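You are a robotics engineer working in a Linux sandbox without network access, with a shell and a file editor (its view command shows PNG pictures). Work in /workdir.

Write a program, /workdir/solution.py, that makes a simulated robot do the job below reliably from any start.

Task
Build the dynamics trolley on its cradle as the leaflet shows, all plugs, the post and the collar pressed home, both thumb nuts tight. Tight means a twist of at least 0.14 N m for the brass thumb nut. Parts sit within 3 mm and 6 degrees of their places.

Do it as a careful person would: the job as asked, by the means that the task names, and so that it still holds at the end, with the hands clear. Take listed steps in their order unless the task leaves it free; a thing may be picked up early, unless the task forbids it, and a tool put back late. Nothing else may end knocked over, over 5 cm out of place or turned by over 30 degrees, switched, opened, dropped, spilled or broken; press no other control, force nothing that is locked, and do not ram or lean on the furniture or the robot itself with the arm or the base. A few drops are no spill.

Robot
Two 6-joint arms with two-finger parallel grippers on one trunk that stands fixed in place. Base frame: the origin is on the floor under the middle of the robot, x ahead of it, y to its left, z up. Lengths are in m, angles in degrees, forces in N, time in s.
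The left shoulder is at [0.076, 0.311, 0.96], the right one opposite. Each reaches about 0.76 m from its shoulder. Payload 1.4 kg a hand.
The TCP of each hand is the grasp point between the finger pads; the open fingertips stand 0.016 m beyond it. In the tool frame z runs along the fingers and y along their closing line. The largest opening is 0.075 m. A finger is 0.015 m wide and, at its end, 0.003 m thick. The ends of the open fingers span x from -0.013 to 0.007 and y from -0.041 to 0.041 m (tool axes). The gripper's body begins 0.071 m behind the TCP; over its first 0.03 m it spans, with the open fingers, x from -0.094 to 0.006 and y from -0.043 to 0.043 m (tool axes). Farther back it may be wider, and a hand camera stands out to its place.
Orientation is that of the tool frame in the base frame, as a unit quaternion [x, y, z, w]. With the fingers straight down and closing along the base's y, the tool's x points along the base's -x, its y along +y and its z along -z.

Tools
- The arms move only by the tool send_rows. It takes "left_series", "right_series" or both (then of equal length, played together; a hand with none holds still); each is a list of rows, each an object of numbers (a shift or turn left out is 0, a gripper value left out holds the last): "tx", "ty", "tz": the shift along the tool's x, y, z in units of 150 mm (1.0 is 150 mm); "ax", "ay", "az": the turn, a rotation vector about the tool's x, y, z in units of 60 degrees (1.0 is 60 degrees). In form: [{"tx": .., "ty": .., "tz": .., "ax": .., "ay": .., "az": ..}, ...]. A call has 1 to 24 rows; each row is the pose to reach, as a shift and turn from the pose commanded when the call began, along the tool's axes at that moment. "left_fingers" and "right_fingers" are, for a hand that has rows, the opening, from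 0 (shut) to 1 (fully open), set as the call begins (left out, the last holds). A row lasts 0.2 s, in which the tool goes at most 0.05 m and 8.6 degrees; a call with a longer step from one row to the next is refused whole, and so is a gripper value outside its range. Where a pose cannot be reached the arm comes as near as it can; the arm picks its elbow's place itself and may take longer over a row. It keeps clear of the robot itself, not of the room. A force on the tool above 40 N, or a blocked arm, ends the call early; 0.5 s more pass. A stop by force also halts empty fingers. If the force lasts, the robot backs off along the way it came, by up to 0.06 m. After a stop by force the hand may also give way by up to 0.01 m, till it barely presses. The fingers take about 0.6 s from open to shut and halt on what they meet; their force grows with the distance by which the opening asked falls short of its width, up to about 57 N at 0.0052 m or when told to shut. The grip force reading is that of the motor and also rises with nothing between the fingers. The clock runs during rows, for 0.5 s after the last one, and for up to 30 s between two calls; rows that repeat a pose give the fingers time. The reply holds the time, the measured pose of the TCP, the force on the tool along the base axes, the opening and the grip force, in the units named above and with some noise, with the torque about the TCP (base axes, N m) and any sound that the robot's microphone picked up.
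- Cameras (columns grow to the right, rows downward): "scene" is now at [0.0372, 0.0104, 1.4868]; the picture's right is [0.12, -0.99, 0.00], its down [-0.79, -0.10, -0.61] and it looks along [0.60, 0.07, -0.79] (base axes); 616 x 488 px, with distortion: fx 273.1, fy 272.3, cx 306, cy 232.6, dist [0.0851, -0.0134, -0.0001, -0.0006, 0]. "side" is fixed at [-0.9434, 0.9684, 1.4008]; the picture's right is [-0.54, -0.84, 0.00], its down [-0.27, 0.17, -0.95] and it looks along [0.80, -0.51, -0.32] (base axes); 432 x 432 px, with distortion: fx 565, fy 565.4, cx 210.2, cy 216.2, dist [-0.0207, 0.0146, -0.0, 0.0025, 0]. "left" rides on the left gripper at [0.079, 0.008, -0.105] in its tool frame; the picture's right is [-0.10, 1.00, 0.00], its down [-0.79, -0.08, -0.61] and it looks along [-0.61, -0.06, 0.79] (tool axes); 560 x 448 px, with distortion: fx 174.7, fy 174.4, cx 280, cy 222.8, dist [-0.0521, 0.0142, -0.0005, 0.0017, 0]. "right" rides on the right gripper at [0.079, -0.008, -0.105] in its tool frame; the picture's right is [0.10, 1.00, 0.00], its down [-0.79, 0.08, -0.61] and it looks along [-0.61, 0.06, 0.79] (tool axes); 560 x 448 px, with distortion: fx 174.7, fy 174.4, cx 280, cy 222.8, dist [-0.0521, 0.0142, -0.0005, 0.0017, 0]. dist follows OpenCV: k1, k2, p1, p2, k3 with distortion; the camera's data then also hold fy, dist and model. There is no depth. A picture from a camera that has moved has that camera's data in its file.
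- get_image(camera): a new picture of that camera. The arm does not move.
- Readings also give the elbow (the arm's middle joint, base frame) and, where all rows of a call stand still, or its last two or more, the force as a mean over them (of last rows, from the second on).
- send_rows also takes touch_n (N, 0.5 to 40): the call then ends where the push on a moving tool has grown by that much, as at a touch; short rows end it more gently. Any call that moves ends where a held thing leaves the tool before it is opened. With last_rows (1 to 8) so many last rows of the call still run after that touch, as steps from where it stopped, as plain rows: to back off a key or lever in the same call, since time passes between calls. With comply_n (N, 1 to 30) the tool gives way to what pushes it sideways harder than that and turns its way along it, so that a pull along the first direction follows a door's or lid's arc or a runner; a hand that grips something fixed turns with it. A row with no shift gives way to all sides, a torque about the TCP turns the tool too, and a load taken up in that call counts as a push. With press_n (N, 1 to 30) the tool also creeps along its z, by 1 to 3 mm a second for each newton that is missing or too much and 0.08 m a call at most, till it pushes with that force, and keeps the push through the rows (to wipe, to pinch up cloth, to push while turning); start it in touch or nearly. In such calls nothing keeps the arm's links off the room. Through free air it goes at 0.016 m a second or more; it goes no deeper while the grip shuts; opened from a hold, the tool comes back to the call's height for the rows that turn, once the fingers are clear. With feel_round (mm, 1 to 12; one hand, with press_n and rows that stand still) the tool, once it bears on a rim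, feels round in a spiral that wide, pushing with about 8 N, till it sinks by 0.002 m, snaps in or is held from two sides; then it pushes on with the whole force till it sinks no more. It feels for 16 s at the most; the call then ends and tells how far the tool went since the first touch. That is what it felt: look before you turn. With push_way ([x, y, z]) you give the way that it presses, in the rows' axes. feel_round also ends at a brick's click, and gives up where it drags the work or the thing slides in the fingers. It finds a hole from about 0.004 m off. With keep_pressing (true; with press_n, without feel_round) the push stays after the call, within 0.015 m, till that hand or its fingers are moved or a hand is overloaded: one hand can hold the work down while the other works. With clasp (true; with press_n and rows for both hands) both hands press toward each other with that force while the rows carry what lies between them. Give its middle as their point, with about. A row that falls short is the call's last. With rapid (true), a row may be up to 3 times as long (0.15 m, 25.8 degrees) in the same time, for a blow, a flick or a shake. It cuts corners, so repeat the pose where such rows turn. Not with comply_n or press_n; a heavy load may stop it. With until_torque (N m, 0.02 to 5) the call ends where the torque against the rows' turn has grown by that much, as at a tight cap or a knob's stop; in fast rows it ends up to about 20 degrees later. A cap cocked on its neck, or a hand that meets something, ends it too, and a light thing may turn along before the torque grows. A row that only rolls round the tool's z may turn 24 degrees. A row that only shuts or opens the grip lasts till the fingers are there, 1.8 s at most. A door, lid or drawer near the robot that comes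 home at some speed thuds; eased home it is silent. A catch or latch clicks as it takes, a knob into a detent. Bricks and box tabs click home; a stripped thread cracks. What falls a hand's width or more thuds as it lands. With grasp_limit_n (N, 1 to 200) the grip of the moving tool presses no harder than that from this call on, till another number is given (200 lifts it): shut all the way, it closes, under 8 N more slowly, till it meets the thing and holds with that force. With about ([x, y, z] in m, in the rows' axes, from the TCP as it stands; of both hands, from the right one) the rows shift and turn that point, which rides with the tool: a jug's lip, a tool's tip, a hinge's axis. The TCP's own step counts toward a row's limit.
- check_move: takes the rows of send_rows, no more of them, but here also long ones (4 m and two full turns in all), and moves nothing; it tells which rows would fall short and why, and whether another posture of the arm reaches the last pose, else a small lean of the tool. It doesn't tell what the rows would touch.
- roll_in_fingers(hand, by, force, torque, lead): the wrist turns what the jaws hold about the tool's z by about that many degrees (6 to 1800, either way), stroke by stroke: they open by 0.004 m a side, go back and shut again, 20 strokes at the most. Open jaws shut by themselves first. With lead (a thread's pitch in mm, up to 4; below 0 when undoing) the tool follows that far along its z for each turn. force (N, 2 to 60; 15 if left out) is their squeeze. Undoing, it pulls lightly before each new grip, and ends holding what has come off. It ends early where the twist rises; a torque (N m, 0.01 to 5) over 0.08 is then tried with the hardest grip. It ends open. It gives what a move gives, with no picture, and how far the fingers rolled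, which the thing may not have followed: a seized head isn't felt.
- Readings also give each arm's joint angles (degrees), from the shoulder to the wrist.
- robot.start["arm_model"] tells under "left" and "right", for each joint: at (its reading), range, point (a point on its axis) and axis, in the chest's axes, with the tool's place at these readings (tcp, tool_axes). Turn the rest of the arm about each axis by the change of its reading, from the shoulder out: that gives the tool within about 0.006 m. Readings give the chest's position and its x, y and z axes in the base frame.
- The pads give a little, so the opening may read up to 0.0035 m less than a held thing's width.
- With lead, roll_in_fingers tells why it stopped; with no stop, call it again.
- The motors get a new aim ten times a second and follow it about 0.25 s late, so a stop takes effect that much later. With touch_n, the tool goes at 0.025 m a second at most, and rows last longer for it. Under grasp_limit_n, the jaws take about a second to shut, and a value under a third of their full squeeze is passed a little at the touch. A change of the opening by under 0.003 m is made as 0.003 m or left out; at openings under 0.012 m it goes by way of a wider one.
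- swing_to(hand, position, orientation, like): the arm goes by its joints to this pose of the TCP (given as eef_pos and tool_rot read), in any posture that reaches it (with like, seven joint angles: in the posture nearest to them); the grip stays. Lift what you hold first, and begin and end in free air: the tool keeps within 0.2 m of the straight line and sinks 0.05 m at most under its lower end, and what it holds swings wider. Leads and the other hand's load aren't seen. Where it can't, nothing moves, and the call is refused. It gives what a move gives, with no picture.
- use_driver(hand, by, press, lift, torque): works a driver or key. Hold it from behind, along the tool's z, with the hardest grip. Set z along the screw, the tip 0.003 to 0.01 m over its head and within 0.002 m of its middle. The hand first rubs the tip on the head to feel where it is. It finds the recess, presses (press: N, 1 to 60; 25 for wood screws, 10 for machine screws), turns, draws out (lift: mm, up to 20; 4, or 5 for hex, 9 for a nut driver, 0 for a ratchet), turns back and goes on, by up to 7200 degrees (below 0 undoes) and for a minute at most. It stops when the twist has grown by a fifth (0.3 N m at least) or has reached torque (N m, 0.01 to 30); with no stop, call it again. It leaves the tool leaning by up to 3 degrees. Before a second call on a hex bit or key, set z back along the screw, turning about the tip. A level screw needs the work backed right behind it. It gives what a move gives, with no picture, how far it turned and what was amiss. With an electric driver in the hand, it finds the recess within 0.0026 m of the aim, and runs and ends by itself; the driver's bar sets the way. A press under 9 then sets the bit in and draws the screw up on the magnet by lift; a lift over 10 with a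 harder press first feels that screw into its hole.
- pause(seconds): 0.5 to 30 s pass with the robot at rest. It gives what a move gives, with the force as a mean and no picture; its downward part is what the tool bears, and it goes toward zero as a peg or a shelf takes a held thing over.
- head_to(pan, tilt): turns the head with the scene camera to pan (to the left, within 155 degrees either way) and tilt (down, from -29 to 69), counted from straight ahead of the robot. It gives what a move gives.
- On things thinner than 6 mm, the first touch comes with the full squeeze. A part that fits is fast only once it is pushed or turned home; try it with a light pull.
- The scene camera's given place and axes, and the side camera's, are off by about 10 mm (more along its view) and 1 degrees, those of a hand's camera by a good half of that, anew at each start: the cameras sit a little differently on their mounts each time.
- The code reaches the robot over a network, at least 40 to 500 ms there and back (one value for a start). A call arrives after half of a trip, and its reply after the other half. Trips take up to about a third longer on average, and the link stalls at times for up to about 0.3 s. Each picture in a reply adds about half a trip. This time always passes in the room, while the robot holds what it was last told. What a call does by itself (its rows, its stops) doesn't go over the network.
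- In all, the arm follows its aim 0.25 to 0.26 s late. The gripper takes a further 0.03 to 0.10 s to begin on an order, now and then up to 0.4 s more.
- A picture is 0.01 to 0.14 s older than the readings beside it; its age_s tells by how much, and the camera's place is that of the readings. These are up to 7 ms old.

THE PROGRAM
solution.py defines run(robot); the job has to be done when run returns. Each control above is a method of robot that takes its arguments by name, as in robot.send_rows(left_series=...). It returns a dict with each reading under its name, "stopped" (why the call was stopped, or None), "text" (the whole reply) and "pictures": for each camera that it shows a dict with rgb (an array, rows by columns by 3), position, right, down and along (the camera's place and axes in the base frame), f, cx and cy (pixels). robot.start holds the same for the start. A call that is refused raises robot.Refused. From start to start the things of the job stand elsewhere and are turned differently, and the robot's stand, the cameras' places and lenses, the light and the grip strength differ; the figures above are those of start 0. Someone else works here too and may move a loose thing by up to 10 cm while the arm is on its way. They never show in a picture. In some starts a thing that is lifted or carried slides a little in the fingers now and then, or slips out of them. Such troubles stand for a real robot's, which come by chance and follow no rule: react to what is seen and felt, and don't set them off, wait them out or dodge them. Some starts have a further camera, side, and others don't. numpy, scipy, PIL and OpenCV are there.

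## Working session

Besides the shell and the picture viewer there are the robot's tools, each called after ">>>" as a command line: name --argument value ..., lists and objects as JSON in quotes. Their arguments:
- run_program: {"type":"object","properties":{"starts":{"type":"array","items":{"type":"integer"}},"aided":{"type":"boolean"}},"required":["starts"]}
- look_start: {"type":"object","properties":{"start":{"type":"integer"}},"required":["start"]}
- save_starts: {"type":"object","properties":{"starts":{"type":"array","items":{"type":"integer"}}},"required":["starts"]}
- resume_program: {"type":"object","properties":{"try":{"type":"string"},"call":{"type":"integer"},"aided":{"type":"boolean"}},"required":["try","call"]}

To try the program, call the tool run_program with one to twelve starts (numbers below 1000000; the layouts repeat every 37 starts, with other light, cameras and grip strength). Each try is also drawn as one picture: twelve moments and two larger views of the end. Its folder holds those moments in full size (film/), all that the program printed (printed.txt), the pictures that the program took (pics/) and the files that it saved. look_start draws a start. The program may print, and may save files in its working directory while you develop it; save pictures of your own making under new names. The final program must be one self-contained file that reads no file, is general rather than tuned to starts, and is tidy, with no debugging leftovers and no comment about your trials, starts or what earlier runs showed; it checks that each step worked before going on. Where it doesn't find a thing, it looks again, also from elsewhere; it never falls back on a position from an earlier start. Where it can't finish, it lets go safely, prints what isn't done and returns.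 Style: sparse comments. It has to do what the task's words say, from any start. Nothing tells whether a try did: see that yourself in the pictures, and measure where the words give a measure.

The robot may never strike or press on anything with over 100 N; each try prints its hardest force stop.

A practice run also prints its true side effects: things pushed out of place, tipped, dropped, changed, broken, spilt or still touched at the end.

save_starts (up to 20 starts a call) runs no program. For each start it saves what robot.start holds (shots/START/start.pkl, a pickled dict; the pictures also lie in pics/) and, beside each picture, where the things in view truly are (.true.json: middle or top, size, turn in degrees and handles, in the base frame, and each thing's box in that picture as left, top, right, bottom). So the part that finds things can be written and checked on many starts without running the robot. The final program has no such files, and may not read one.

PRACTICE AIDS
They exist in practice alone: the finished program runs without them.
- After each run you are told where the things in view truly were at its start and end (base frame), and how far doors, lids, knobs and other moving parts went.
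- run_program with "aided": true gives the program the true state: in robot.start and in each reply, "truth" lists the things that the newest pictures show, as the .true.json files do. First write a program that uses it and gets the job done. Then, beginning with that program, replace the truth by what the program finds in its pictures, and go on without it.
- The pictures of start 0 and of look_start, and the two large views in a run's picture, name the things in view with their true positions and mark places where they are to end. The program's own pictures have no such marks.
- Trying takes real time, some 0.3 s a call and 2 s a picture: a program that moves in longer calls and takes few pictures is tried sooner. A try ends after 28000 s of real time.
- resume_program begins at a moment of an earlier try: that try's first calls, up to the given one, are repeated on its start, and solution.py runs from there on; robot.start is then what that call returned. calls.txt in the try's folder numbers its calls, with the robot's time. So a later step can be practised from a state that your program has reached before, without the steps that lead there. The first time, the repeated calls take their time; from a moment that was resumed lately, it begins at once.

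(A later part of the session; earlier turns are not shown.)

```bash
cd /workdir; cat src/i_plan.py src/k_turn.py src/l_run.py
```

```text
Grip = collections.namedtuple('Grip', 'hand pose width')
PAD = np.array([(x, 0, z) for x in np.arange(-9.7, 5.6) for z in np.arange(-9.5, 16) if x > -4.5 - (16 - z)])
TIPS = np.array([(-4.7, 0, 16), (5.8, 0, 16)])
PLAY = 7.0


def make_grips(kind):
    """Tool poses in the part's frame with their widths, costs that grow as the hold gets poorer, and a thinned choice."""
    grips = []
    for frame, half, axes in kind.holds:
        for k, degrees, flip in itertools.product(map('xyz'.index, axes), range(0, 360, 10), BOTH):
            closing = flip * np.eye(3)[k]
            ahead = turn(np.eye(3)[k], degrees)[:3, :3] @ np.eye(3)[k - 1]
            facing = np.eye(4)
            facing[:3, :3] = np.c_[np.cross(closing, ahead), closing, ahead]
            reach = np.abs(ahead) @ half
            depths = np.arange(min(reach + 2.5, 13), max(3 - reach, -13), -0.5)
            points = hand_points('left', 2 * half[k] + 4)
            points = points[(points[:, 2] > -25) | (np.arange(len(points)) % 5 == 0)]
            for aside in (1, -2, -5, 4) if len(depths) else ():
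                tools = facing @ np.array([at(aside, 0, depth - 16) for depth in depths])
                deepest = bisect.bisect(tools, False, key=lambda T: kind.shape.distance(apply(frame @ T, points), 3).min() > 1.2)
                for n, T in enumerate(tools[deepest::5 if reach < 9 else 7]):
                    pad = apply(T, PAD)
                    pad = pad[(np.abs(pad) <= np.maximum(half, 2.5)).all(1)]
                    if len(pad) >= 17 and kind.shape.distance(apply(frame @ T, points), 3).min() > 1.2:
                        lever = np.cross(apply(frame, pad.mean(0)) - kind.shape.centre, frame[:3, k])
                        cost = 70 / len(pad) + 0.025 * norm(lever * (1, 1, 1 if kind.flips else 0.3)) + 0.05 * abs(aside - 1)
                        grips.append((frame @ T, 2 * half[k], cost, degrees % 30 == 0 and aside == 1 and n % 2 == 0))
    return tuple(map(np.array, zip(*grips)))


class Stand:
    """How well a hand, with each of some grips, gets at a part in a given pose."""

    def __init__(self, cell, hand, part, pose, grips, widths, lift, strain, rocked=False):
        self.cell, self.hand, self.part, self.widths = cell, hand, part, widths
        self.lifts = np.array([at(z=z) for z in np.arange(0, lift + 8, 8.0)])
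        self.tools = pose @ part.kind.same @ grips[:, None]
        room = np.minimum(hand.room(self.tools), hand.room(self.lifts[-1] @ self.tools))
        for x, y in itertools.product(BOTH, BOTH) if rocked and part.kind.corner.any() else ():
            room = np.minimum(room, hand.room(self.lifts[-1] @ pose @ part.kind.rocked(x, y) @ inv(pose) @ self.tools) + 3)
        lean = np.degrees(np.arccos(np.clip(-self.tools[..., 2, 2], -1, 1)))
        q = np.nan_to_num(np.degrees(hand.joints(self.tools)))
        # A leaning tool and a stretched arm both make the hand soft and clumsy.
        costs = strain * ((lean / 40) ** 2 + 0.006 * np.maximum(60 - q[..., 2], 0) ** 2) + np.abs(q[..., 5]) / 300
        costs += 0.12 * np.maximum(16 - room, 0) + np.maximum(5 - room, 0)
        self.costs, self.room = np.where((room > -2) & (lean < 82), costs, np.inf), room
        i, s = np.nonzero(self.costs < np.inf)
        if len(i):
            gaps = cell.gaps(self.tools[i, s], hand_points(hand.name, widths[i] + PLAY, False), 5, [part])
            self.costs[i, s] += np.where(gaps > 0, 0.1 * (5 - gaps), np.inf)
        self.checked = np.zeros(self.costs.shape, bool)

    def best(self, i):
        """The cost and the tool's pose for one grip, after a close check of the clearance."""
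        while True:
            s = self.costs[i].argmin()
            if self.checked[i, s] or self.costs[i, s] == np.inf:
                return self.costs[i, s], self.tools[i, s]
            points = hand_points(self.hand.name, self.widths[i] + PLAY)
            gap = self.cell.gaps(self.lifts @ self.tools[i, s], points, 5, [self.part]).min()
            self.costs[i, s] += 0.1 * (5 - gap) ** 2 + 6 * max(1.3 - gap, 0) if gap > 0 else np.inf
            self.checked[i, s] = True

    def choice(self, extra, count):
        """The best grips here, no two alike."""
        found = []
        for i in np.argsort(self.costs.min(1) + extra):
            if len(found) >= count or self.costs[i].min() == np.inf:
                break
            unlike = np.abs(self.tools[found, 0, :3] - self.tools[i, 0, :3]) * (25, 25, 25, 1)
            if (unlike.max((1, 2)) > 5.5).all() and self.best(i)[0] < np.inf:
                found.append(i)
        return found


class Planner(Finder):
    """Chooses the grips that bring a part to its seat, from hand to hand if need be."""

    HANDOVER = 3.0

    def plan(self, part, holding=None, whim=0.0):
        """Returns a cost and the grips in turn. holding is the grip in which the part already is; whim varies the choice."""
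        kind, seat = part.kind, part.carrier.pose @ part.place
        poses, widths, costs, plain = kind.grips
        costs = costs + whim * self.belief.random.random(len(costs))
        if holding:
            poses, widths = np.r_[poses, [holding.pose]], np.r_[widths, holding.width]
            costs, plain = np.r_[costs, 0], np.r_[plain, False]
        strain = 1.5 if kind.pressed else 1.0
        seats = {h: Stand(self, h, part, seat, poses, widths, part.travel + 10, strain, True) for h in self.hands}
        queue, order, starts, best = [], itertools.count(), {}, (np.inf, None)
        if holding:
            best = seats[holding.hand].best(len(poses) - 1)[0], [holding]
            starts[holding.hand] = [(0.0, len(poses) - 1, holding)]
        for hand in () if holding else self.hands:
            pick = Stand(self, hand, part, part.pose, poses, widths, 24, 0.5)

            def start(i):
                cost, tool = pick.best(i)
                return cost + costs[i], i, Grip(hand, inv(part.pose) @ tool, widths[i])

            floor = pick.costs.min(1) + seats[hand].costs.min(1) + costs
            for i in np.argsort(floor):
                if floor[i] < best[0] and start(i)[0] + seats[hand].best(i)[0] < best[0]:
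                    best = start(i)[0] + seats[hand].best(i)[0], [start(i)[2]]
            if best[0] > self.HANDOVER + 2:
                starts[hand] = [start(i) for i in pick.choice(costs, 70)]
        if best[0] < self.HANDOVER + 2:
            return best
        ends = {h: seats[h].choice(costs, 70) for h in self.hands}
        least = {h: min([seats[h].best(i)[0] + costs[i] for i in ends[h]], default=np.inf) for h in self.hands}
        rest = {h: self.HANDOVER + min(least[self.other(h)], least[h] + self.HANDOVER + 0.4) for h in self.hands}
        for hand, options in starts.items():
            for cost, i, grip in options:
                heapq.heappush(queue, (cost + rest[hand], next(order), cost, i, [grip], False))
        middle = np.flatnonzero(plain & (costs < 1.6))
        same = kind.same[::2] if kind.round else kind.same
        done = set()
        while queue and queue[0][0] < best[0] and len(done) < 150:
            _, _, cost, i, chain, last = heapq.heappop(queue)
            grip = chain[-1]
            if not last and (grip.hand, i) in done:
                continue
            if len(chain) > 1 and (self.hands_gap(*chain[-2:]) < 2.5 or self.meeting(part, *chain[-2:]) is None):
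                continue
            if last:
                return cost, chain
            done.add((grip.hand, i))
            taker = self.other(grip.hand)
            others = np.union1d(middle if len(chain) < 3 else [], ends[taker]).astype(int)
            tools = same @ poses[others, None]
            gaps = self.rough_gaps(grip, taker, tools, widths[others])
            for n, j in enumerate(others):
                for s in np.argsort(-gaps[n])[:3]:
                    if gaps[n, s] > 2.5:
                        total = cost + self.HANDOVER + costs[j] + 0.15 * (8 - gaps[n, s])
                        longer = chain + [Grip(taker, tools[n, s], widths[j])]
                        if j in ends[taker]:
                            whole = total + seats[taker].best(j)[0]
                            heapq.heappush(queue, (whole, next(order), whole, j, longer, True))
                        if len(chain) < 3:
                            heapq.heappush(queue, (total + rest[taker], next(order), total, j, longer, False))
        return best

    @staticmethod
    def rough_gaps(grip, taker, tools, widths):
        """Distances between a hand that grips and the other hand at many poses."""
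        gaps = np.full(tools.shape[:2], -1.0)
        n, s = np.nonzero(tools[..., :3, 2] @ grip.pose[:3, 2] < 0.6)
        shape = hand_shape(grip.hand.name, round(grip.width + PLAY / 2))
        for fine, stride in ((False, 1), (True, 7)):
            if len(n):
                points = hand_points(taker.name, widths[n] + PLAY / 2, fine)[:, ::stride]
                gaps[n, s] = shape.distance(apply(inv(grip.pose) @ tools[n, s], points), 8).min(1)
                n, s = n[gaps[n, s] > 2.5], s[gaps[n, s] > 2.5]
        return gaps

    @staticmethod
    def hands_gap(first, second):
        """The least distance between two hands on one part, as either opens and backs away."""
        backing, least = np.array([at(z=-z) for z in (0, 10, 22, 40)]), 8
        for one, two in ((first, second), (second, first)):
            points = apply(inv(one.pose) @ two.pose @ backing, hand_points(two.hand.name, two.width + PLAY))
            least = min(least, hand_shape(one.hand.name, round(one.width)).distance(points, 8).min())
            if least < 2.5:
                break
        return least

    def meeting(self, part, giver, taker):
        """A pose of the part over the free table at which both hands hold it at ease, or None."""
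        random = np.random.default_rng(1)
        poses = np.tile(np.eye(4), (2500, 1, 1))
        poses[:, :3, :3] = Rotation.random(len(poses), random).as_matrix()
        poses[:, :3, 3] = random.uniform((-170, -60, 130), (-100, 60, 260), (len(poses), 3)) + self.cradle.pose[:3, 3] * (1, 0.5, 1)
        room = np.minimum(giver.hand.room(poses @ giver.pose), taker.hand.room(poses @ taker.pose))
        good = np.flatnonzero(room > 10)
        poses, room = poses[good], room[good]
        for grip in (giver, taker) if len(good) else ():
            room = np.minimum(room, grip.hand.room(poses @ grip.pose @ at(z=-45)))
        for k in np.argsort(0.05 * poses[:, 2, 3] - np.minimum(room, 28))[:25]:
            tools = [poses[k] @ grip.pose for grip in (giver, taker)]
            free = min(self.gaps(T, hand_points(grip.hand.name, 75), 25, [part]) for T, grip in zip(tools, (giver, taker)))
            joints = giver.hand.joints(tools[0]), taker.hand.joints(tools[1])
            if room[k] > 10 and free >= 25 and self.arms_gap(giver.hand, *joints, 30, links_only=True) >= 20:
                return poses[k]
        return None
class Turner(Fitter):
    """Screws the thumb nuts down."""

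    THREAD, FULL_TURN, NOTCH = 5.8, 2150, 15
    # The twist is taken well over the 0.14 N m that are asked, since the joints feel it only roughly.
    SQUEEZE, TIGHT = 42, 0.22

    def strokes(self, nut, seat):
        """A hand, and its grips in the seat's frame along the longest clockwise stroke that it can make."""
        poses, widths, costs, _ = nut.kind.grips
        chosen = np.flatnonzero((poses[:, 2, 2] < -0.3) & (costs < costs.min() + 1))
        best, count = (-np.inf, None, None), len(nut.kind.same)
        for hand in self.hands:
            stand = Stand(self, hand, nut, seat, poses[chosen], widths[chosen] + 4, 6, 1)
            for n, i in enumerate(chosen):
                ring = np.tile(stand.costs[n], 2)
                for first, length in itertools.product(range(count), range(4, 12)):
                    merit = length - 1.5 * ring[first:first + length].max() - 2 * costs[i]
                    if merit > best[0]:
                        tools = stand.tools[n, (first + np.arange(length)[::-1]) % count]
                        gap = self.gaps(tools, hand_points(hand.name, widths[i] + PLAY + 4), 6.5, [nut]).min()
                        steady = np.abs(np.diff(hand.joints(tools), axis=0)).max() < 1
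                        merit -= 0.7 * (6.5 - gap)
                        if steady and gap > 2.5 and merit > best[0]:
                            best = merit, hand, inv(seat) @ tools
        if best[1] is None:
            raise Trouble('no hand can turn the nut')
        return best[1:]

    def nut_place(self, nut, turned):
        return at(z=-self.THREAD * min(turned / self.FULL_TURN, 1)) @ nut.place

    def arc(self, hand, nut, grips, advance):
        """Joint angles along a stroke, which follows the thread and bears down a little."""
        places = [self.nut_place(nut, nut.turned + advance * k) for k in range(len(grips))]
        return [hand.nearest(T) for T in at(z=-0.5) @ nut.carrier.pose @ np.array(places) @ grips]

    def twists(self, hand, nut, path):
        """Makes a stroke by half notches and yields the clockwise twist that the joints give at each."""
        for before, q in zip(path, path[1:]):
            for half in np.linspace(before, q, 5)[1:].reshape(2, 2, 6):
                self.follow(hand, list(half), free=False)
                yield (hand.torque + np.cross(hand.pose[:3, 3] - nut.pose[:3, 3], hand.force) / 1000)[2]

    def tighten(self, nut):
        hand, grips = self.strokes(nut, nut.carrier.pose @ self.nut_place(nut, np.inf))
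        width, sweep = nut.kind.grips[1][0], self.NOTCH * (len(grips) - 1)
        self.approach(nut, Grip(hand, grips[0], width + 4))
        self.slide(hand, nut.pose @ grips[0], 7, opening=width + PLAY + 4)

        def rewind():
            self.relax(hand, width + PLAY + 4)
            self.follow(hand, self.arc(hand, nut, grips, 0)[-2::-1], free=False)

        def take_hold():
            nut.local = self.nut_place(nut, nut.turned)
            if nut.turned % 500 < sweep:
                self.look(hand, *self.surroundings(nut))
            tool = nut.pose @ grips[0]
            self.settle(hand, tool, apply(tool, (0, 0, 12)), spread(1.3, 2), 3)
            self.shut(hand, nut, width, self.SQUEEZE)

        while nut.turned + sweep < self.FULL_TURN:
            take_hold()
            self.follow(hand, self.arc(hand, nut, grips, self.NOTCH)[1:], free=False)
            nut.turned += sweep
            rewind()
        # Strokes with open fingers tell how much of the twist is the joints' own friction.
        idle = []
        for _ in range(2):
            idle.append(list(self.twists(hand, nut, self.arc(hand, nut, grips, 0))))
            rewind()
        felt, limit, tight = [0], nut.turned + sweep + 450, False
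        while nut.turned < limit and not tight:
            take_hold()
            for twist, friction in zip(self.twists(hand, nut, self.arc(hand, nut, grips, self.NOTCH)), np.mean(idle, 0)):
                nut.turned += self.NOTCH / 2
                felt.append(twist - friction)
                tight = np.mean(felt[-2:]) > self.TIGHT + 0.08 * (nut.turned < self.FULL_TURN + 20)
                if tight:
                    break
            else:
                rewind()
        self.let_go(hand)
        nut.put(nut.carrier, self.nut_place(nut, np.inf), spread((0.3, 0.3, 2.5), 0.5))
        self.look(hand, *self.family(self.cradle))
        left = self.height(nut) + self.THREAD
        if not tight or left > 2.5:
            nut.turned = self.FULL_TURN * np.clip(1 - left / self.THREAD, 0, 0.9)
            raise Trouble('the nut is not tight')
        nut.put(nut.carrier, self.nut_place(nut, np.inf), spread(0.3, 0.5))
class Builder(Turner):
    """Works through the leaflet and deals with what goes wrong."""

    ATTEMPTS = 9

    def __init__(self, robot):
        super().__init__(robot)
        self.todo = list(STEPS)

    def pick_up(self, part, whim):
        """Takes a part in hand; returns the grips that bring it to its seat, if they are settled."""
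        _, grips = self.plan(part, None, whim)
        if part.kind.thin and (grips is None or grips[0].hand.room(part.pose @ grips[0].pose) < 2):
            self.draw(part, whim)
            return None
        if grips is None:
            raise Trouble(f'no grip brings the {part.name} to its place')
        self.grasp(part, grips[0])
        return grips

    def pass_card(self, card, whim):
        """Passes the card from hand to hand till it can be set in, with a good look before each step."""
        for _ in range(5):
            self.examine(card)
            _, grips = self.plan(card, self.grip_on(card), whim)
            if grips is None:
                break
            if len(grips) > 1:
                self.hand_over(card, grips[1])
            if len(grips) < 3:
                return
        raise Trouble('no grip brings the card to its place')

    def bring(self, part, attempt):
        """Takes a part from wherever it is to its seat; returns the hands that have it in view."""
        whim, grips = 0.5 * min(attempt, 3), None
        if self.holder(part) and not part.kind.thin:
            if attempt % 3 != 2:
                _, grips = self.plan(part, self.grip_on(part), whim)
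            if grips is None:
                self.set_down(part)
        if part.snapped:
            return []
        if not self.holder(part):
            if attempt or not part.found:
                eye = self.refind(part)
                if self.is_home(part) or part.kind.pressed and self.is_started(part):
                    return [eye]
            grips = self.pick_up(part, whim)
        if part.kind.thin and (grips is None or len(grips) > 1):
            self.pass_card(part, whim)
        else:
            for grip in grips[1:]:
                self.hand_over(part, grip)
        eyes = self.insert(part)
        self.release(part)
        return eyes

    def come_to_rest(self, hand):
        part = hand.held
        if part and part.parent is not hand:
            hand.held = None
        elif part and not self.grips_something(hand):
            hand.held = None
            self.lose(part, hand.pose[:3, 3])
        self.relax(hand)
        if not hand.synced:
            self.swing(hand, hand.q + hand.bias)

    def get_clear(self, hand):
        other, part = self.other(hand), hand.held
        if not part and other.held and norm(hand.pose[:3, 3] - other.pose[:3, 3]) < 150:
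            self.back_off(hand)
        elif part and (part.snapped or part.kind.pressed and self.is_started(part)):
            self.release(part)
        elif self.clearance(hand, [hand.q], 10)[0] < 10:
            if part:
                self.slide(hand, at(z=part.travel + 10) @ hand.pose, 6, free=False)
            else:
                self.let_go(hand)

    def withdraw(self):
        """Gets both hands into free air, whatever they were doing."""
        loaded_first = sorted(self.hands, key=lambda hand: -norm(hand.aim - hand.q))
        empty_first = sorted(self.hands, key=lambda hand: hand.held is not None)
        for action, hands in ((self.come_to_rest, loaded_first), (self.get_clear, empty_first)):
            for hand in hands:
                with contextlib.suppress(Trouble):
                    action(hand)

    def persist(self, what, action):
        """Calls an action with the number of the attempt till it works."""
        for attempt in range(self.ATTEMPTS):
            try:
                if attempt:
                    self.withdraw()
                return action(attempt)
            except FAULTS as trouble:
                print(f'{what.capitalize()}, attempt {attempt + 1}: {trouble}.')
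        raise Trouble(f'{what} failed')

    def lean(self, card):
        """Lets the card go in a little aslant, as its slot allows, if the arms are too short to hold it upright there."""
        poses, widths, costs, _ = card.kind.grips
        for degrees, hand in itertools.product((0, 1.5, -1.5, 3, -3, 4.5, -4.5), self.hands):
            stand = Stand(self, hand, card, card.carrier.pose @ card.place @ turn(EX, degrees), poses, widths, card.travel + 18, 1)
            stand.costs[stand.room < 4] = np.inf
            if len(stand.choice(costs, 6)) == 6:
                card.place = card.place @ turn(EX, degrees)
                return

    def mount(self, name, carrier, place, travel):
        part = self.current = min((p for p in self.parts if p.name == name and not p.seated), key=lambda p: not p.found)
        part.carrier, part.place, part.travel = next(b for b in self.things if b.name == carrier), place, travel

        if part.kind.thin:
            self.lean(part)

        def fit(attempt):
            eyes = self.bring(part, attempt) if not part.seated else []
            if not part.seated:
                self.confirm(part, eyes, attempt > 2)
            for eye in eyes[1:]:
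                self.travel(eye, eye.home)

        self.persist(f'fitting the {name}', fit)
        if name == 'nut':
            self.persist('tightening the nut', lambda attempt: self.tighten(part))

    def build(self):
        self.persist('looking round', lambda attempt: self.survey())
        while self.todo:
            self.mount(*self.todo[0])
            del self.todo[0]
        self.persist('parking the hands', lambda attempt: self.park())

    def give_up(self):
        """Lays down what is held and takes the hands away, as far as that can be done."""
        def lay_down():
            for part in filter(self.holder, self.parts):
                self.set_down(part)

        for action in (self.withdraw, lay_down, self.park):
            try:
                action()
            except FAULTS as trouble:
                print(f'While clearing away: {trouble}.')


def run(robot):
    builder = Builder(robot)
    try:
        builder.build()
    except Trouble as trouble:
        builder.give_up()
        print(f'Stopped: {trouble}. Not done:', ', '.join(name for name, *_ in builder.todo) or 'parking the hands')
    else:
        print('The trolley is built.')
```

```bash
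cd /workdir; sed -n 1,280p src/j_build.py
```

```text
class Handler(Planner):
    """Picks parts up, passes them on and lays them down."""

    def holder(self, part):
        return part.parent if part.parent in self.hands else None

    def grip_on(self, part):
        hand = part.parent
        return Grip(hand, inv(part.local), hand.width)

    def way_out(self, hand, tool, width):
        """An opening, and the direction in which the open fingers get clear most freely."""
        options, back = [], -tool[:3, 2]
        inward = unit((hand.chain.points[0] - tool[:3, 3]) * (1, 1, 0))
        for play, way in itertools.product((PLAY, PLAY + 4, PLAY + 10), unit(np.array([EZ, EZ + back, back, back + 0.6 * inward]))):
            opening = min(max(width + play, 13), 75)
            tools = np.array([at(*way * d) @ tool for d in range(0, 46, 5)])
            gaps = self.gaps(tools, hand_points(hand.name, opening), 7)
            options.append((gaps.min() + 0.5 * gaps.mean() + 0.3 * min(hand.room(tools).min(), 8), opening, way))
        return max(options, key=lambda option: option[0])[1:]

    def let_go(self, hand):
        hand.held = None
        opening, way = self.way_out(hand, hand.pose, max(hand.width, hand.opening - PLAY))
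        self.relax(hand, opening)
        self.slide(hand, at(*way * 40) @ hand.pose, 8)

    def back_off(self, hand):
        """Leaves a part to the other hand."""
        hand.held = None
        self.relax(hand, max(hand.width + PLAY, hand.opening, 13))
        self.slide(hand, hand.pose @ at(z=-55), 8)

    def shut(self, hand, part, width, squeeze):
        self.relax(hand, 0, grasp_limit_n=squeeze)
        hand.width, hand.emptied = width, False
        for _ in range(3):
            if hand.opening > width + 1:
                self.relax(hand)
        if not self.grips_something(hand) or hand.opening > width + 2:
            raise Trouble(f'the {hand.name} fingers missed the {part.name}')

    @staticmethod
    def grips_something(hand):
        return hand.opening > hand.width - 4.5 and not (hand.emptied and hand.opening < 3)

    def close_on(self, part, grip, way, squeeze=200):
        """Lines the open fingers up short of a part, goes in along the way and shuts them."""
        hand, tool = grip.hand, part.pose @ grip.pose
        near = at(*way * ((hand.pose[:3, 3] - tool[:3, 3]) @ way)) @ tool
        self.settle(hand, near, apply(near, (0, 0, 12)), spread((1.2, 1.2, 2.5), 1.5), 3)
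        self.slide(hand, tool, 6, free=False)
        if self.settle(hand, tool, apply(tool, (0, 0, 12)), spread((0.9, 0.9, 0.8), 1.5), 4) > 4:
            raise Trouble(f'the {hand.name} fingers do not get to the {part.name}')
        self.shut(hand, part, grip.width, squeeze)
        hand.held = part

    def approach(self, part, grip):
        """Brings the open fingers close to a part that stands still and makes sure that it is there; returns their way out."""
        hand = grip.hand
        opening, way = self.way_out(hand, part.pose @ grip.pose, grip.width)
        self.travel(hand, at(*way * 45) @ part.pose @ grip.pose, opening)
        if self.look(hand, *self.surroundings(part), part).get(part, 0) < part.kind.shows:
            raise Trouble(f'the {part.name} is not where it was')
        self.slide(hand, at(*way * 18) @ part.pose @ grip.pose)
        self.look(hand, *self.surroundings(part), part)
        return way

    def grasp(self, part, grip):
        self.close_on(part, grip, self.approach(part, grip))
        part.loosen(spread((0.4, 0.4, 0.1), (0.3, 0.3, 1)))
        self.look(grip.hand, *self.surroundings(part), part)
        part.attach(grip.hand)
        part.loosen(spread(0.25, 0.7))
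        self.slide(grip.hand, at(z=32) @ grip.hand.pose, 6, free=False)
        part.loosen(spread((0.5, 0.1, 0.5), (0.3, 1.5, 0.3)), grip.hand.pose)

    def draw(self, card, whim):
        """Takes a card that stands too far off for a square grip: pinched lightly at its top, it swings flat to the pads."""
        poses, widths, costs, _ = card.kind.grips
        top = card.shape.high[:, 2].max()
        bites = top - apply(poses, TIPS)[..., 2].min(1)
        chosen = (bites > 7) & (bites < 11) & (poses[:, 2, 2] < -0.8) & (poses[:, 2, 3] > top)
        extra = costs[chosen] + whim * self.belief.random.random(chosen.sum())
        for pitch, side, hand in itertools.product(range(10, 46, 5), BOTH, self.hands):
            askew, width = at(z=top - 4) @ turn(EX, side * pitch) @ at(z=4 - top), 2 + 8 * np.tan(np.radians(pitch))
            stand = Stand(self, hand, card, card.pose @ askew, poses[chosen], np.full(len(extra), width + 4), 32, 0.5)
            stand.costs[stand.room < 4] = np.inf
            for i in stand.choice(extra, 3):
                flat = Grip(hand, inv(card.pose @ askew) @ stand.best(i)[1], widths[0])
                if self.plan(card, flat)[1]:
                    self.ease_out(card, Grip(hand, askew @ flat.pose, width))
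                    card.local = card.local @ askew
                    card.loosen(spread((1.5, 0.3, 1.5), (1, 3, 1)), hand.pose)
                    return self.shut(hand, card, flat.width, 200)
        raise Trouble('no hand gets at the card')

    SQ, LEAD = 4, 0

    def ease_out(self, card, grip):
        """Lifts the card out of its rack, in which it binds if it is pinched hard or leans."""
        hand = grip.hand
        self.close_on(card, grip, self.approach(card, grip), self.SQ)
        tool = card.pose @ grip.pose
        outward = unit(tool[:3, 1] * (1, 1, 0)) * np.sign(tool[0, 1])
        card.put(hand, inv(grip.pose), spread(1, 1))
        for rise in (8, 16, 24, 32, 45, 60):
            self.slide(hand, at(*rise * EZ + self.LEAD * outward) @ tool, 4, free=False)

    def study(self, eyes, part, *others, trust=1):
        """Looks at a held part and at other things, and follows the part if it has slid in the fingers."""
        hand = self.holder(part)
        if not self.grips_something(hand):
            raise Trouble(f'the {part.name} slipped out')
        for eye in eyes:
            self.look(eye, *(body for body in others if body is not eye))
        guesses = [(part.local, spread((shift, 0.1, shift), (0.2, swing, 0.2))) for shift, swing in ((0.15, 0.4), (2, 1.5), (5, 4))]
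        guesses += [(at(z=10) @ turn(EY, a) @ at(z=-10) @ part.local, spread((4, 0.1, 4), (0.2, 10, 0.2))) for a in (-20, 20, -45, 45)]
        if self.locate(part, eyes, guesses, hand.pose, trust) < 0.15 and len(eyes) > 1 and hand.opening < 3:
            hand.emptied = True
            raise Trouble(f'the {part.name} does not show in the fingers')

    def hand_over(self, part, grip):
        giver, taker = self.holder(part), grip.hand
        pose = self.meeting(part, self.grip_on(part), grip)
        if pose is None:
            raise Trouble(f'the hands cannot meet at the {part.name}')
        waiting, opening = pose @ grip.pose @ at(z=-45), max(grip.width + PLAY, 13)
        self.travel(giver, pose @ inv(part.local))
        if self.route(taker, taker.joints(waiting)) is None:
            self.travel(taker, waiting, opening)
            self.travel(giver, pose @ inv(part.local), shoo=False)
        self.travel(taker, part.pose @ grip.pose @ at(z=-45), opening, shoo=False)
        self.study([giver, taker], part, *self.on_table(), *self.hands)
        if self.hands_gap(self.grip_on(part), grip) < 1:
            raise Trouble(f'the {part.name} has slid in the fingers')
        self.slide(taker, part.pose @ grip.pose @ at(z=-22))
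        self.study([giver, taker], part, *self.on_table(), *self.hands)
        self.close_on(part, grip, -taker.pose[:3, 2])
        part.loosen(spread(0.3, 1))
        self.look(giver, part)
        self.look(taker, part)
        part.attach(taker)
        self.back_off(giver)
        part.loosen(spread(0.3, 1))
        self.study([taker, giver], part)

    def set_down(self, part):
        """Lays a held part on a free spot of the table."""
        hand, kind = self.holder(part), part.kind
        near = self.table.shape.low[0, 0] + 55
        spots = np.array([(near + x, y, TABLE) for x in range(0, 150, 20) for y in range(-240, 241, 30)], float)
        free = self.gaps(np.eye(4), spots[:, None] + 12 * EZ, 150, [self.table]) - kind.shape.radius
        spots = spots[np.argsort(-np.minimum(free, 40) - 0.03 * hand.side * spots[:, 1])[:8]]
        rests = [rest @ same for rest in resting_poses(kind) for same in kind.same]
        hanging = turn(EY, 180) @ part.local
        rests.append(at(*-apply(hanging, kind.shape.centre) * (1, 1, 0)) @ hanging)
        points, options = np.vstack([self.load_points(hand), hand_points(hand.name, hand.opening + PLAY)]), []
        for rest in rests:
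            tool = rest @ inv(part.local)
            tool = at(z=0.5 - apply(tool, points)[:, 2].min()) @ tool
            drop = apply(tool @ part.local, kind.shape.corners)[:, 2].min()
            tools = np.array([at(*spot) @ turn(EZ, yaw) @ tool for spot in spots for yaw in range(0, 360, 20)])
            room = np.minimum(hand.room(tools), hand.room(at(z=40) @ tools))
            costs = 0.3 * drop + tool[2, 2] + 3 * (rest is rests[-1]) - 0.03 * np.minimum(room, 25)
            options += [(cost, T) for cost, T in zip(costs[room > 6], tools[room > 6])]
        for _, tool in sorted(options, key=lambda option: option[0])[:300]:
            if self.gaps(tool, points, 12, [self.table]) >= 12:
                self.travel(hand, at(z=35) @ tool)
                self.slide(hand, tool, 5, free=False)
                part.attach(self.table)
                return self.let_go(hand)
        raise Trouble(f'there is no room to lay the {part.name} down')


class Fitter(Handler):
    """Sets held parts into their seats."""

    def watch(self, hand, part, tool, around):
        """Takes the free hand's camera to where it sees a part, held with that tool pose, from another side; returns that hand."""
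        other, point = self.other(hand), apply(tool @ part.local, part.shape.centre)
        self.send(other, [other.aim], 13)
        tools, sights, lengths = self.viewpoints(other, point, 130, 0.03)
        own = unit(point - (tool @ hand.mount)[:3, 3])
        merits = norm(np.cross(sights, own)) * norm(sights[:, :2]) ** 0.5 / lengths
        if part.kind.thin:
            merits *= (sights @ tool[:3, 1]) ** 2
        points = apply(tools, np.vstack([hand_points(other.name, other.opening, False), (-44, 0, -150), (-44, 0, -200)]))
        merits *= (other.side * (points[..., 1] - point[1])).min(1) > -45
        for q in (hand.q, hand.joints(tool)):
            merits *= hand.shape.distance(apply(inv(hand.pose_at(q)), points), 25).min(1) >= 25
            merits *= norm(points[:, :, None] - hand.spheres(q)[8:]).min((1, 2)) > 70
        bodies, found = self.bodies(), []
        wanted = [bodies.index(b) for b in around + [part]]
        for k in np.argsort(-merits)[:min(np.count_nonzero(merits), 300)]:
            q = other.joints(tools[k])
            if (all(norm(sights[k] - sights[j]) > 0.15 for _, j in found)
                    and all(self.arms_gap(other, q, p, 22) >= 22 for p in (hand.q, hand.joints(tool)))
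                    and self.clearance(other, [q], 20)[0] >= 20):
                scene = [(b.shape, tools[k] if b is other else b.pose) for b in bodies]
                outline = Outline(other.picture, tools[k] @ other.camera.local, scene, wanted)
                mine = outline.body == wanted[-1]
                near = ~mine & (norm(outline.points - point) < 60)
                found.append((merits[k] * np.sqrt(mine.sum() * near.sum()) * lengths[k] ** 0.5, k))
                if len(found) == 10:
                    break
        for _, k in sorted(found, reverse=True):
            path = self.route(other, other.joints(tools[k]), 0)
            if path:
                self.follow(other, path)
                return [other]
        return []

    def examine(self, card):
        """Shows the card's face to the other hand's camera, since it may have swung between the pads."""
        hand = self.holder(card)
        spot = at(max(self.cradle.pose[0, 3] - 150, 330), 40 * hand.side, 950)
        tools = np.array([spot @ turn(EY, 180 - pitch) for pitch in range(0, 61, 15)])
        tool = tools[hand.room(tools).argmax()]
        self.travel(hand, tool)
        eyes = [hand] + self.watch(hand, card, tool, [hand])
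        for eye in eyes:
            self.look(eye, *self.on_table(), self.other(eye))
        before, fits = self.belief.save(), []
        for swing in range(-75, 76, 15):
            self.belief.restore(before)
            guess = at(z=10) @ turn(EY, swing) @ at(z=-10) @ card.local, spread((3, 0.1, 3), (0.2, 7, 0.2))
            fits.append((self.locate(card, eyes, [guess], hand.pose) - 0.001 * abs(swing), self.belief.save()))
        self.belief.restore(max(fits, key=lambda fit: fit[0])[1])
        self.study(eyes, card)

    def offset(self, part):
        """The part's shift off its seat along the world's axes, and its angle to it."""
        seats = part.carrier.pose @ part.place @ part.kind.same
        seat = seats[np.argmax((seats[:, :3, :3] * part.pose[:3, :3]).sum((1, 2)))]
        turned = rotvec(seat[:3, :3].T @ part.pose[:3, :3])
        return part.pose[:3, 3] - seat[:3, 3], np.degrees(norm(turned[:2] if part.kind.round else turned))

    def height(self, part):
        return self.offset(part)[0][2]

    def lengthwise(self, part):
        return abs(self.offset(part)[0] @ part.carrier.pose[:3, 0])

    def is_started(self, part):
        shift, degrees = self.offset(part)
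        return norm(shift[:2]) < 3 and degrees < 12 and shift[2] < part.travel - 2.3

    def is_home(self, part):
        shift, degrees = self.offset(part)
        if part.kind.thin and self.lengthwise(part) > 2.3:
            return False
        return norm(shift[:2]) < 4 and degrees < 6 and shift[2] < (1.5 if part.kind.pressed else 3)

    def release(self, part):
        hand = self.holder(part)
        part.attach(part.carrier)
        self.let_go(hand)

    def insert(self, part):
        """Carries a held part to its seat and works it in; returns the hands that have it in view."""
        hand, grip = self.holder(part), self.grip_on(part)
        stand = Stand(self, hand, part, part.carrier.pose @ part.place, grip.pose[None], np.array([grip.width]), part.travel + 10, 1, True)
        cost, tool = stand.best(0)
        if cost == np.inf:
            raise Trouble(f'the {part.name} cannot be set in with this grip')
        part.place = inv(part.carrier.pose) @ tool @ part.local
        self.travel(hand, at(z=part.travel + 17) @ tool)
        eyes = [hand] + self.watch(hand, part, tool, self.family(part.carrier))
        self.study(eyes, part, *self.family(self.cradle))
        for _ in (self.tip_in if part.kind.corner.any() else self.peck)(part, eyes):
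            if self.has_entered(part):
                if part.kind.pressed:
                    return self.press_home(part)
                if self.lower_home(part):
                    if part.kind.thin:
                        self.centre(part, eyes)
                    return eyes
            self.lift_off(part)
        raise Trouble(f'the {part.name} does not go in')
```

```bash
cd /workdir; sed -n 280,545p src/j_build.py
```

```text
        raise Trouble(f'the {part.name} does not go in')

    def feelers(self, part, way=(0, 0)):
        """Joint moves that take a held part 1 mm up, to the side and along, each of which can be made while it rests on something."""
        J, joints = self.holder(part).jacobian((part.carrier.pose @ part.place)[:3, 3]), np.eye(6)
        up = joints[1] / J[2, 1]
        options = [(joints[j] - up * J[2, j]) * sign for j in (2, 3) for sign in BOTH]
        along = max((move for move in options if J[:2] @ move @ way >= 0),
                    key=lambda move: norm(J[:2] @ move) / (abs(move[1]) * (1 if move[1] * up[1] < 0 else 4) + 0.1))
        moves = np.array([up, joints[0] / norm(J[:2, 0]), along / norm(J[:2] @ along)])
        return moves, moves[1:] @ J[:2].T

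    def sink(self, part, height):
        """Brings a held part to a height with the shoulder alone, which does not go astray at a touch."""
        hand = self.holder(part)
        change = self.feelers(part)[0][0] * (height - self.height(part))
        self.follow(hand, [hand.q + change / 2, hand.q + change], free=False)

    def lift_off(self, part):
        hand = self.holder(part)
        if self.height(part) < part.travel - 7:
            self.slide(hand, at(z=part.travel - self.height(part)) @ hand.pose, 4, free=False)
        self.sink(part, part.travel + 7 + 4 * part.kind.corner.any())
        part.loosen(spread((0.2, 0.05, 0.2), (0.1, 0.5, 0.1)), hand.pose)

    def hovering(self, part, askew):
        """The tool's pose from which the shoulder alone lowers a part to its seat, or askew to it."""
        hand, up = self.holder(part), self.feelers(part)[0][0]
        touching = at(z=part.travel) @ part.carrier.pose @ part.place @ askew @ inv(part.local)
        return hand.pose_at(hand.nearest(touching) + (6 + 2 * part.kind.corner.any()) * up)

    def line_up(self, part, eyes, trust, askew=np.eye(4)):
        self.slide(self.holder(part), self.hovering(part, askew), 5, free=False)
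        self.study(eyes, part, *self.family(self.cradle), trust=trust)

    def lower(self, part, askew=np.eye(4)):
        hand, tool = self.holder(part), self.hovering(part, askew)
        if norm((tool - hand.pose)[:3, 3]) > 4:
            self.slide(hand, tool, 5, free=False)
        self.settle(hand, tool, (tool @ part.local)[:3, 3], spread((0.55, 0.55, 1.8), 1.0), 6)
        self.sink(part, part.travel - 4.5)

    def peck(self, part, eyes):
        """Lowers a part at one place after another, the likeliest first, sweeps it sideways there and yields."""
        hand = self.holder(part)
        outward = unit((part.pose[:3, 3] - hand.chain.points[0]) * (1, 1, 0))
        axes = np.array([outward, np.cross(EZ, outward)])
        places = np.stack(np.mgrid[-9:9.1:0.25, -9:9.1:0.25], -1)
        # The part may have slid along the pads unseen.
        closing = axes @ unit(hand.pose[:3, 1] * (1, 1, 0))
        odds = fresh = bell(norm(places) / 1.5) + 0.06 * bell(places @ closing / 1.3) * bell(norm(places) / 4.5)

        def swept(place):
            radial, sideways = np.moveaxis(places - place, -1, 0)
            return 0.8 * bell(radial / part.kind.play) * bell((sideways / 3) ** 3)

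        seen = part.local
        for k in range(12):
            if k % 4 == 0:
                self.line_up(part, eyes, k == 0)
                odds, seen = fresh if norm((part.local - seen)[:3, 3]) > 2 else odds, part.local
            best = places.reshape(-1, 2)[cv2.filter2D(odds, -1, swept(0), borderType=cv2.BORDER_CONSTANT).argmax()]
            part.local = at(*-best @ axes @ hand.pose[:3, :3]) @ seen
            self.lower(part)
            odds = odds * (1 - swept(best + (outward @ self.offset(part)[0], 0)))
            self.sweep(part)
            yield
            part.local = seen

    def has_dropped(self, part):
        return self.height(part) < part.travel - (5 if part.kind.pressed else 3.5)

    def sweep(self, part, span=5.5):
        """Bears lightly on a part and draws it to both sides with the first joint alone, till it drops or is held."""
        hand, (moves, ways) = self.holder(part), self.feelers(part)
        bearing = self.push_aim(hand, -0.8 * EZ, part.pose[:3, 3])

        def draw_to(lead):
            aim = bearing + (lead - start) * moves[1]
            self.send(hand, [(hand.aim + aim) / 2, aim])
            return ways[0] @ self.offset(part)[0][:2]

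        start = place = ways[0] @ self.offset(part)[0][:2]
        last = 0
        for way in BOTH:
            lead = place + 2.5 * way
            while span - way * place > 0.4 and abs(lead - place) < 14 and not self.has_dropped(part):
                lead += way * np.clip(span - way * place, 1.2, 2.5)
                place, last = draw_to(lead), way
        if last:
            draw_to(place - 6 * last)

    def square_up(self, block):
        """Takes in that a block lies flat against the pads."""
        side = block.local[:3, np.abs(block.local[1, :3]).argmax()]
        tilt = np.cross(side * np.sign(side[1]), EY)
        A = twist_map(block.local) @ self.belief.between(block, block.parent)
        self.belief.learn(A[3::2], tilt[::2], np.radians([0.15, 0.15]))

    def tip_in(self, part, eyes):
        """Lowers a block with one corner low, draws it along till the walls stop that corner and yields, time after time."""
        seat, along = part.carrier.pose @ part.place, self.feelers(part)[1][1]
        ahead = np.copysign(1, along @ seat[:2, :2])
        for k, yaw in enumerate((0, 1.2, -1.2, 0, 2.4, -2.4, 3.6, -3.6)):
            askew = at(*-2.2 * ahead) @ turn(EZ, yaw) @ part.kind.rocked(*ahead)
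            self.line_up(part, eyes, k < 2, askew)
            self.square_up(part)
            self.lower(part, askew)
            self.zigzag(part, along, 6.5 + k // 3)
            yield

    def zigzag(self, part, along, span, strokes=8):
        hand, (moves, ways) = self.holder(part), self.feelers(part, along)
        start, drag, lag = ways[1] @ self.offset(part)[0][:2], 3.0, 0.0
        for k in range(1, strokes + 1):
            if self.height(part) < part.travel - 4.5:
                break
            way = (-1) ** k
            goal = np.array([2.8 * way, start + span * k / strokes])
            gap = goal - ways @ self.offset(part)[0][:2]
            change = np.array([-5, gap[0] + way * drag, max(gap[1] + lag, 0)]) @ moves
            self.send(hand, [hand.q + hand.bias + change + np.sign(change) * hand.friction(hand.q)] * 2)
            gap = goal - ways @ self.offset(part)[0][:2]
            drag, lag = np.clip(drag + 0.6 * way * gap[0], 0, 12), np.clip(lag + 0.6 * gap[1], -2, 8)

    def gauge(self, part):
        """The height of a held part over its seat, from a picture, since a load bends the arm beyond its readings.

        It is infinite if the part is beside the seat."""
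        hand, saved = self.holder(part), self.belief.save()
        hand.loosen()
        self.look(hand, *self.family(self.cradle))
        shift = self.offset(part)[0]
        self.belief.restore(saved)
        aside = shift @ part.carrier.pose[:3, part.kind.thin:2]
        return shift[2] if norm(aside) < 4 + 2 * part.kind.corner.any() else np.inf

    def has_entered(self, part):
        if part.kind.pressed or self.height(part) > part.travel - 4.5:
            self.push(self.holder(part), -(6 if part.kind.pressed else 2.5) * EZ, part.pose[:3, 3])
        return self.height(part) < part.travel - 2 and self.gauge(part) < part.travel - 2.3

    def slide_home(self, part):
        self.slide(self.holder(part), at(z=-1) @ part.carrier.pose @ part.place @ inv(part.local), 4, free=False)

    def lower_home(self, part):
        """Takes a loose part that has entered down to its seat; returns whether it got there."""
        hand = self.holder(part)
        for again in (False, True):
            self.slide_home(part)
            if again:
                self.sweep(part)
            self.push(hand, -3 * EZ, part.pose[:3, 3])
            if self.gauge(part) < part.kind.falls + 0.5:
                self.relax(hand)
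                return True
        return False

    def centre(self, card, eyes):
        """Shifts the card along its slot till it stands in the middle."""
        hand = self.holder(card)
        for _ in range(5):
            self.study(eyes, card, *self.family(self.cradle))
            if self.lengthwise(card) < 1.2:
                break
            tool = at(z=3) @ card.carrier.pose @ card.place @ inv(card.local)
            self.slide(hand, tool, 4, free=False)
            self.settle(hand, tool, (tool @ card.local)[:3, 3], spread((0.6, 0.6, 2), 2), 3)

    def press_home(self, part):
        hand = self.holder(part)
        other = self.other(hand)
        if self.height(part) > 7:
            self.slide_home(part)
        if np.abs(other.q - other.home).max() > 0.1:
            self.travel(other, other.home, shoo=False)
        self.press(hand, part, part.pose[:3, 3])
        if not part.snapped:
            part.loosen(spread((0.7, 0.2, 1.5), (0.3, 2, 0.3)), hand.pose)
            self.study([hand], part, *self.family(self.cradle))
            if not self.is_started(part):
                raise Trouble(f'the {part.name} has come out of its seat')
        return [hand]

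    def press(self, hand, part, point):
        """Pushes down on a part, ever harder, till it snaps home."""
        outward = unit((point - hand.chain.points[0]) * (1, 1, 0))

        def is_borne(force):
            # The arm counts as blocked when its aim lies too deep; a push that leans outward needs less depth.
            aim = self.push_aim(hand, force, point)
            depth = unstep(inv(hand.chain.pose(hand.q)) @ hand.chain.pose(aim))
            return norm(depth[:3]) < 215 and np.degrees(norm(depth[3:])) < 35 and hand.chain.room(aim, 19) > 1

        with contextlib.suppress(Trouble):
            for size in (11, 15, 19, 22, 25, 28):
                force = next(filter(is_borne, [size * (slant * outward - EZ) for slant in (0, 0.12, 0.25, -0.15)]), None)
                if force is None or part.snapped or norm(hand.force) > 33:
                    break
                self.push(hand, force, point)
        for size in (1.5, 0):
            self.push(hand, -size * EZ, point)

    def poke(self, part, choice):
        """Presses a part that stands in its seat home with the fingertips."""
        top = (part.carrier.pose @ part.place)[:3, 3] + part.kind.shape.high[:, 2].max() * EZ
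        opening, options = part.kind.poke, []
        leans = np.array([turn(EZ, yaw) @ turn(EY, 180 - lean) for yaw in range(0, 360, 15) for lean in range(-60, 61, 10)])
        ends = apply(leans, TIPS)
        lowest = np.where(np.abs(ends[:, :1, 2] - ends[:, 1:, 2]) < 1, ends.mean(1), ends[np.arange(len(ends)), ends[..., 2].argmin(1)])
        leans[:, :3, 3] = top - lowest
        for hand in self.hands:
            room = np.minimum(hand.room(leans), hand.room(at(z=30) @ leans))
            tools, room = leans[room > 0], room[room > 0]
            if len(tools):
                gaps = self.gaps(tools, hand_points(hand.name, opening), 5, [part])
                costs = 2 * tools[:, 2, 2] - 0.05 * np.minimum(room, 20) - 0.2 * gaps + 0.002 * norm(top - hand.chain.points[0])
                costs += 0.1 * np.abs(hand.joints(tools)[:, 5]) + 0.5 * choice * self.belief.random.random(len(costs))
                options += [(cost, hand, T) for cost, T in zip(costs[gaps > 1.5], tools[gaps > 1.5])]
        if not options:
            raise Trouble(f'no fingertip gets at the {part.name}')
        _, hand, tool = min(options, key=lambda option: option[0])
        self.travel(hand, at(z=self.height(part) + 30) @ tool, 25)
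        self.look(hand, *self.family(self.cradle))
        top_now = apply(part.pose, part.kind.shape.high[:, 2].max() * EZ)
        tool, point = at(*top_now - top) @ tool, apply(inv(tool), top)
        up = np.eye(6)[1] / hand.jacobian(top_now)[2, 1]
        ready = hand.pose_at(hand.nearest(tool) + 6 * up)
        self.slide(hand, ready, 6, opening=opening)
        self.settle(hand, ready, apply(ready, point), spread((0.8, 0.8, 2), 2.5), 4)
        self.follow(hand, [hand.q - 5 * up, hand.q - 10 * up], free=False)
        self.press(hand, part, apply(hand.pose, point))
        self.slide(hand, at(z=35) @ hand.pose, 8, free=False)
        self.relax(hand, 25)
        return hand

    def review(self, part, eyes):
        """Looks how a part has come to rest at its seat; returns how well it shows."""
        self.chassis.loosen(spread((0.3, 0.3, 0.05), (0.05, 0.05, 0.2)))
        for eye in eyes:
            self.look(eye, *self.surroundings(part))
        guesses = [(part.local, spread((0.7, 0.7, 1.5), 2)), (part.place, spread(0.5, 1)), (part.local, spread(4, 8))]
        return self.locate(part, eyes, guesses)

    def confirm(self, part, eyes, by_sight):
        """Sees that a part which has been let go is home, and presses it again if it has not snapped.

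        With by_sight, a push fit counts as home without a snap if it looks so."""
        score = 1 if part.snapped else self.review(part, eyes)
        for choice in range(2):
            if part.kind.pressed and not part.snapped and self.is_started(part):
                hand = self.poke(part, choice)
                score = 1 if part.snapped else self.review(part, [hand])
        if part.kind.pressed:
            home = part.snapped or by_sight and self.is_home(part) and score > part.kind.shows
        elif part.kind.thin:
            home = self.is_home(part) and score > 0.3
        else:
            home = self.is_home(part) or score < 0.3
        if not home:
            raise Trouble(f'the {part.name} is not home')
        part.put(part.carrier, part.place, spread(0.4, 0.5))
        part.seated = True
```

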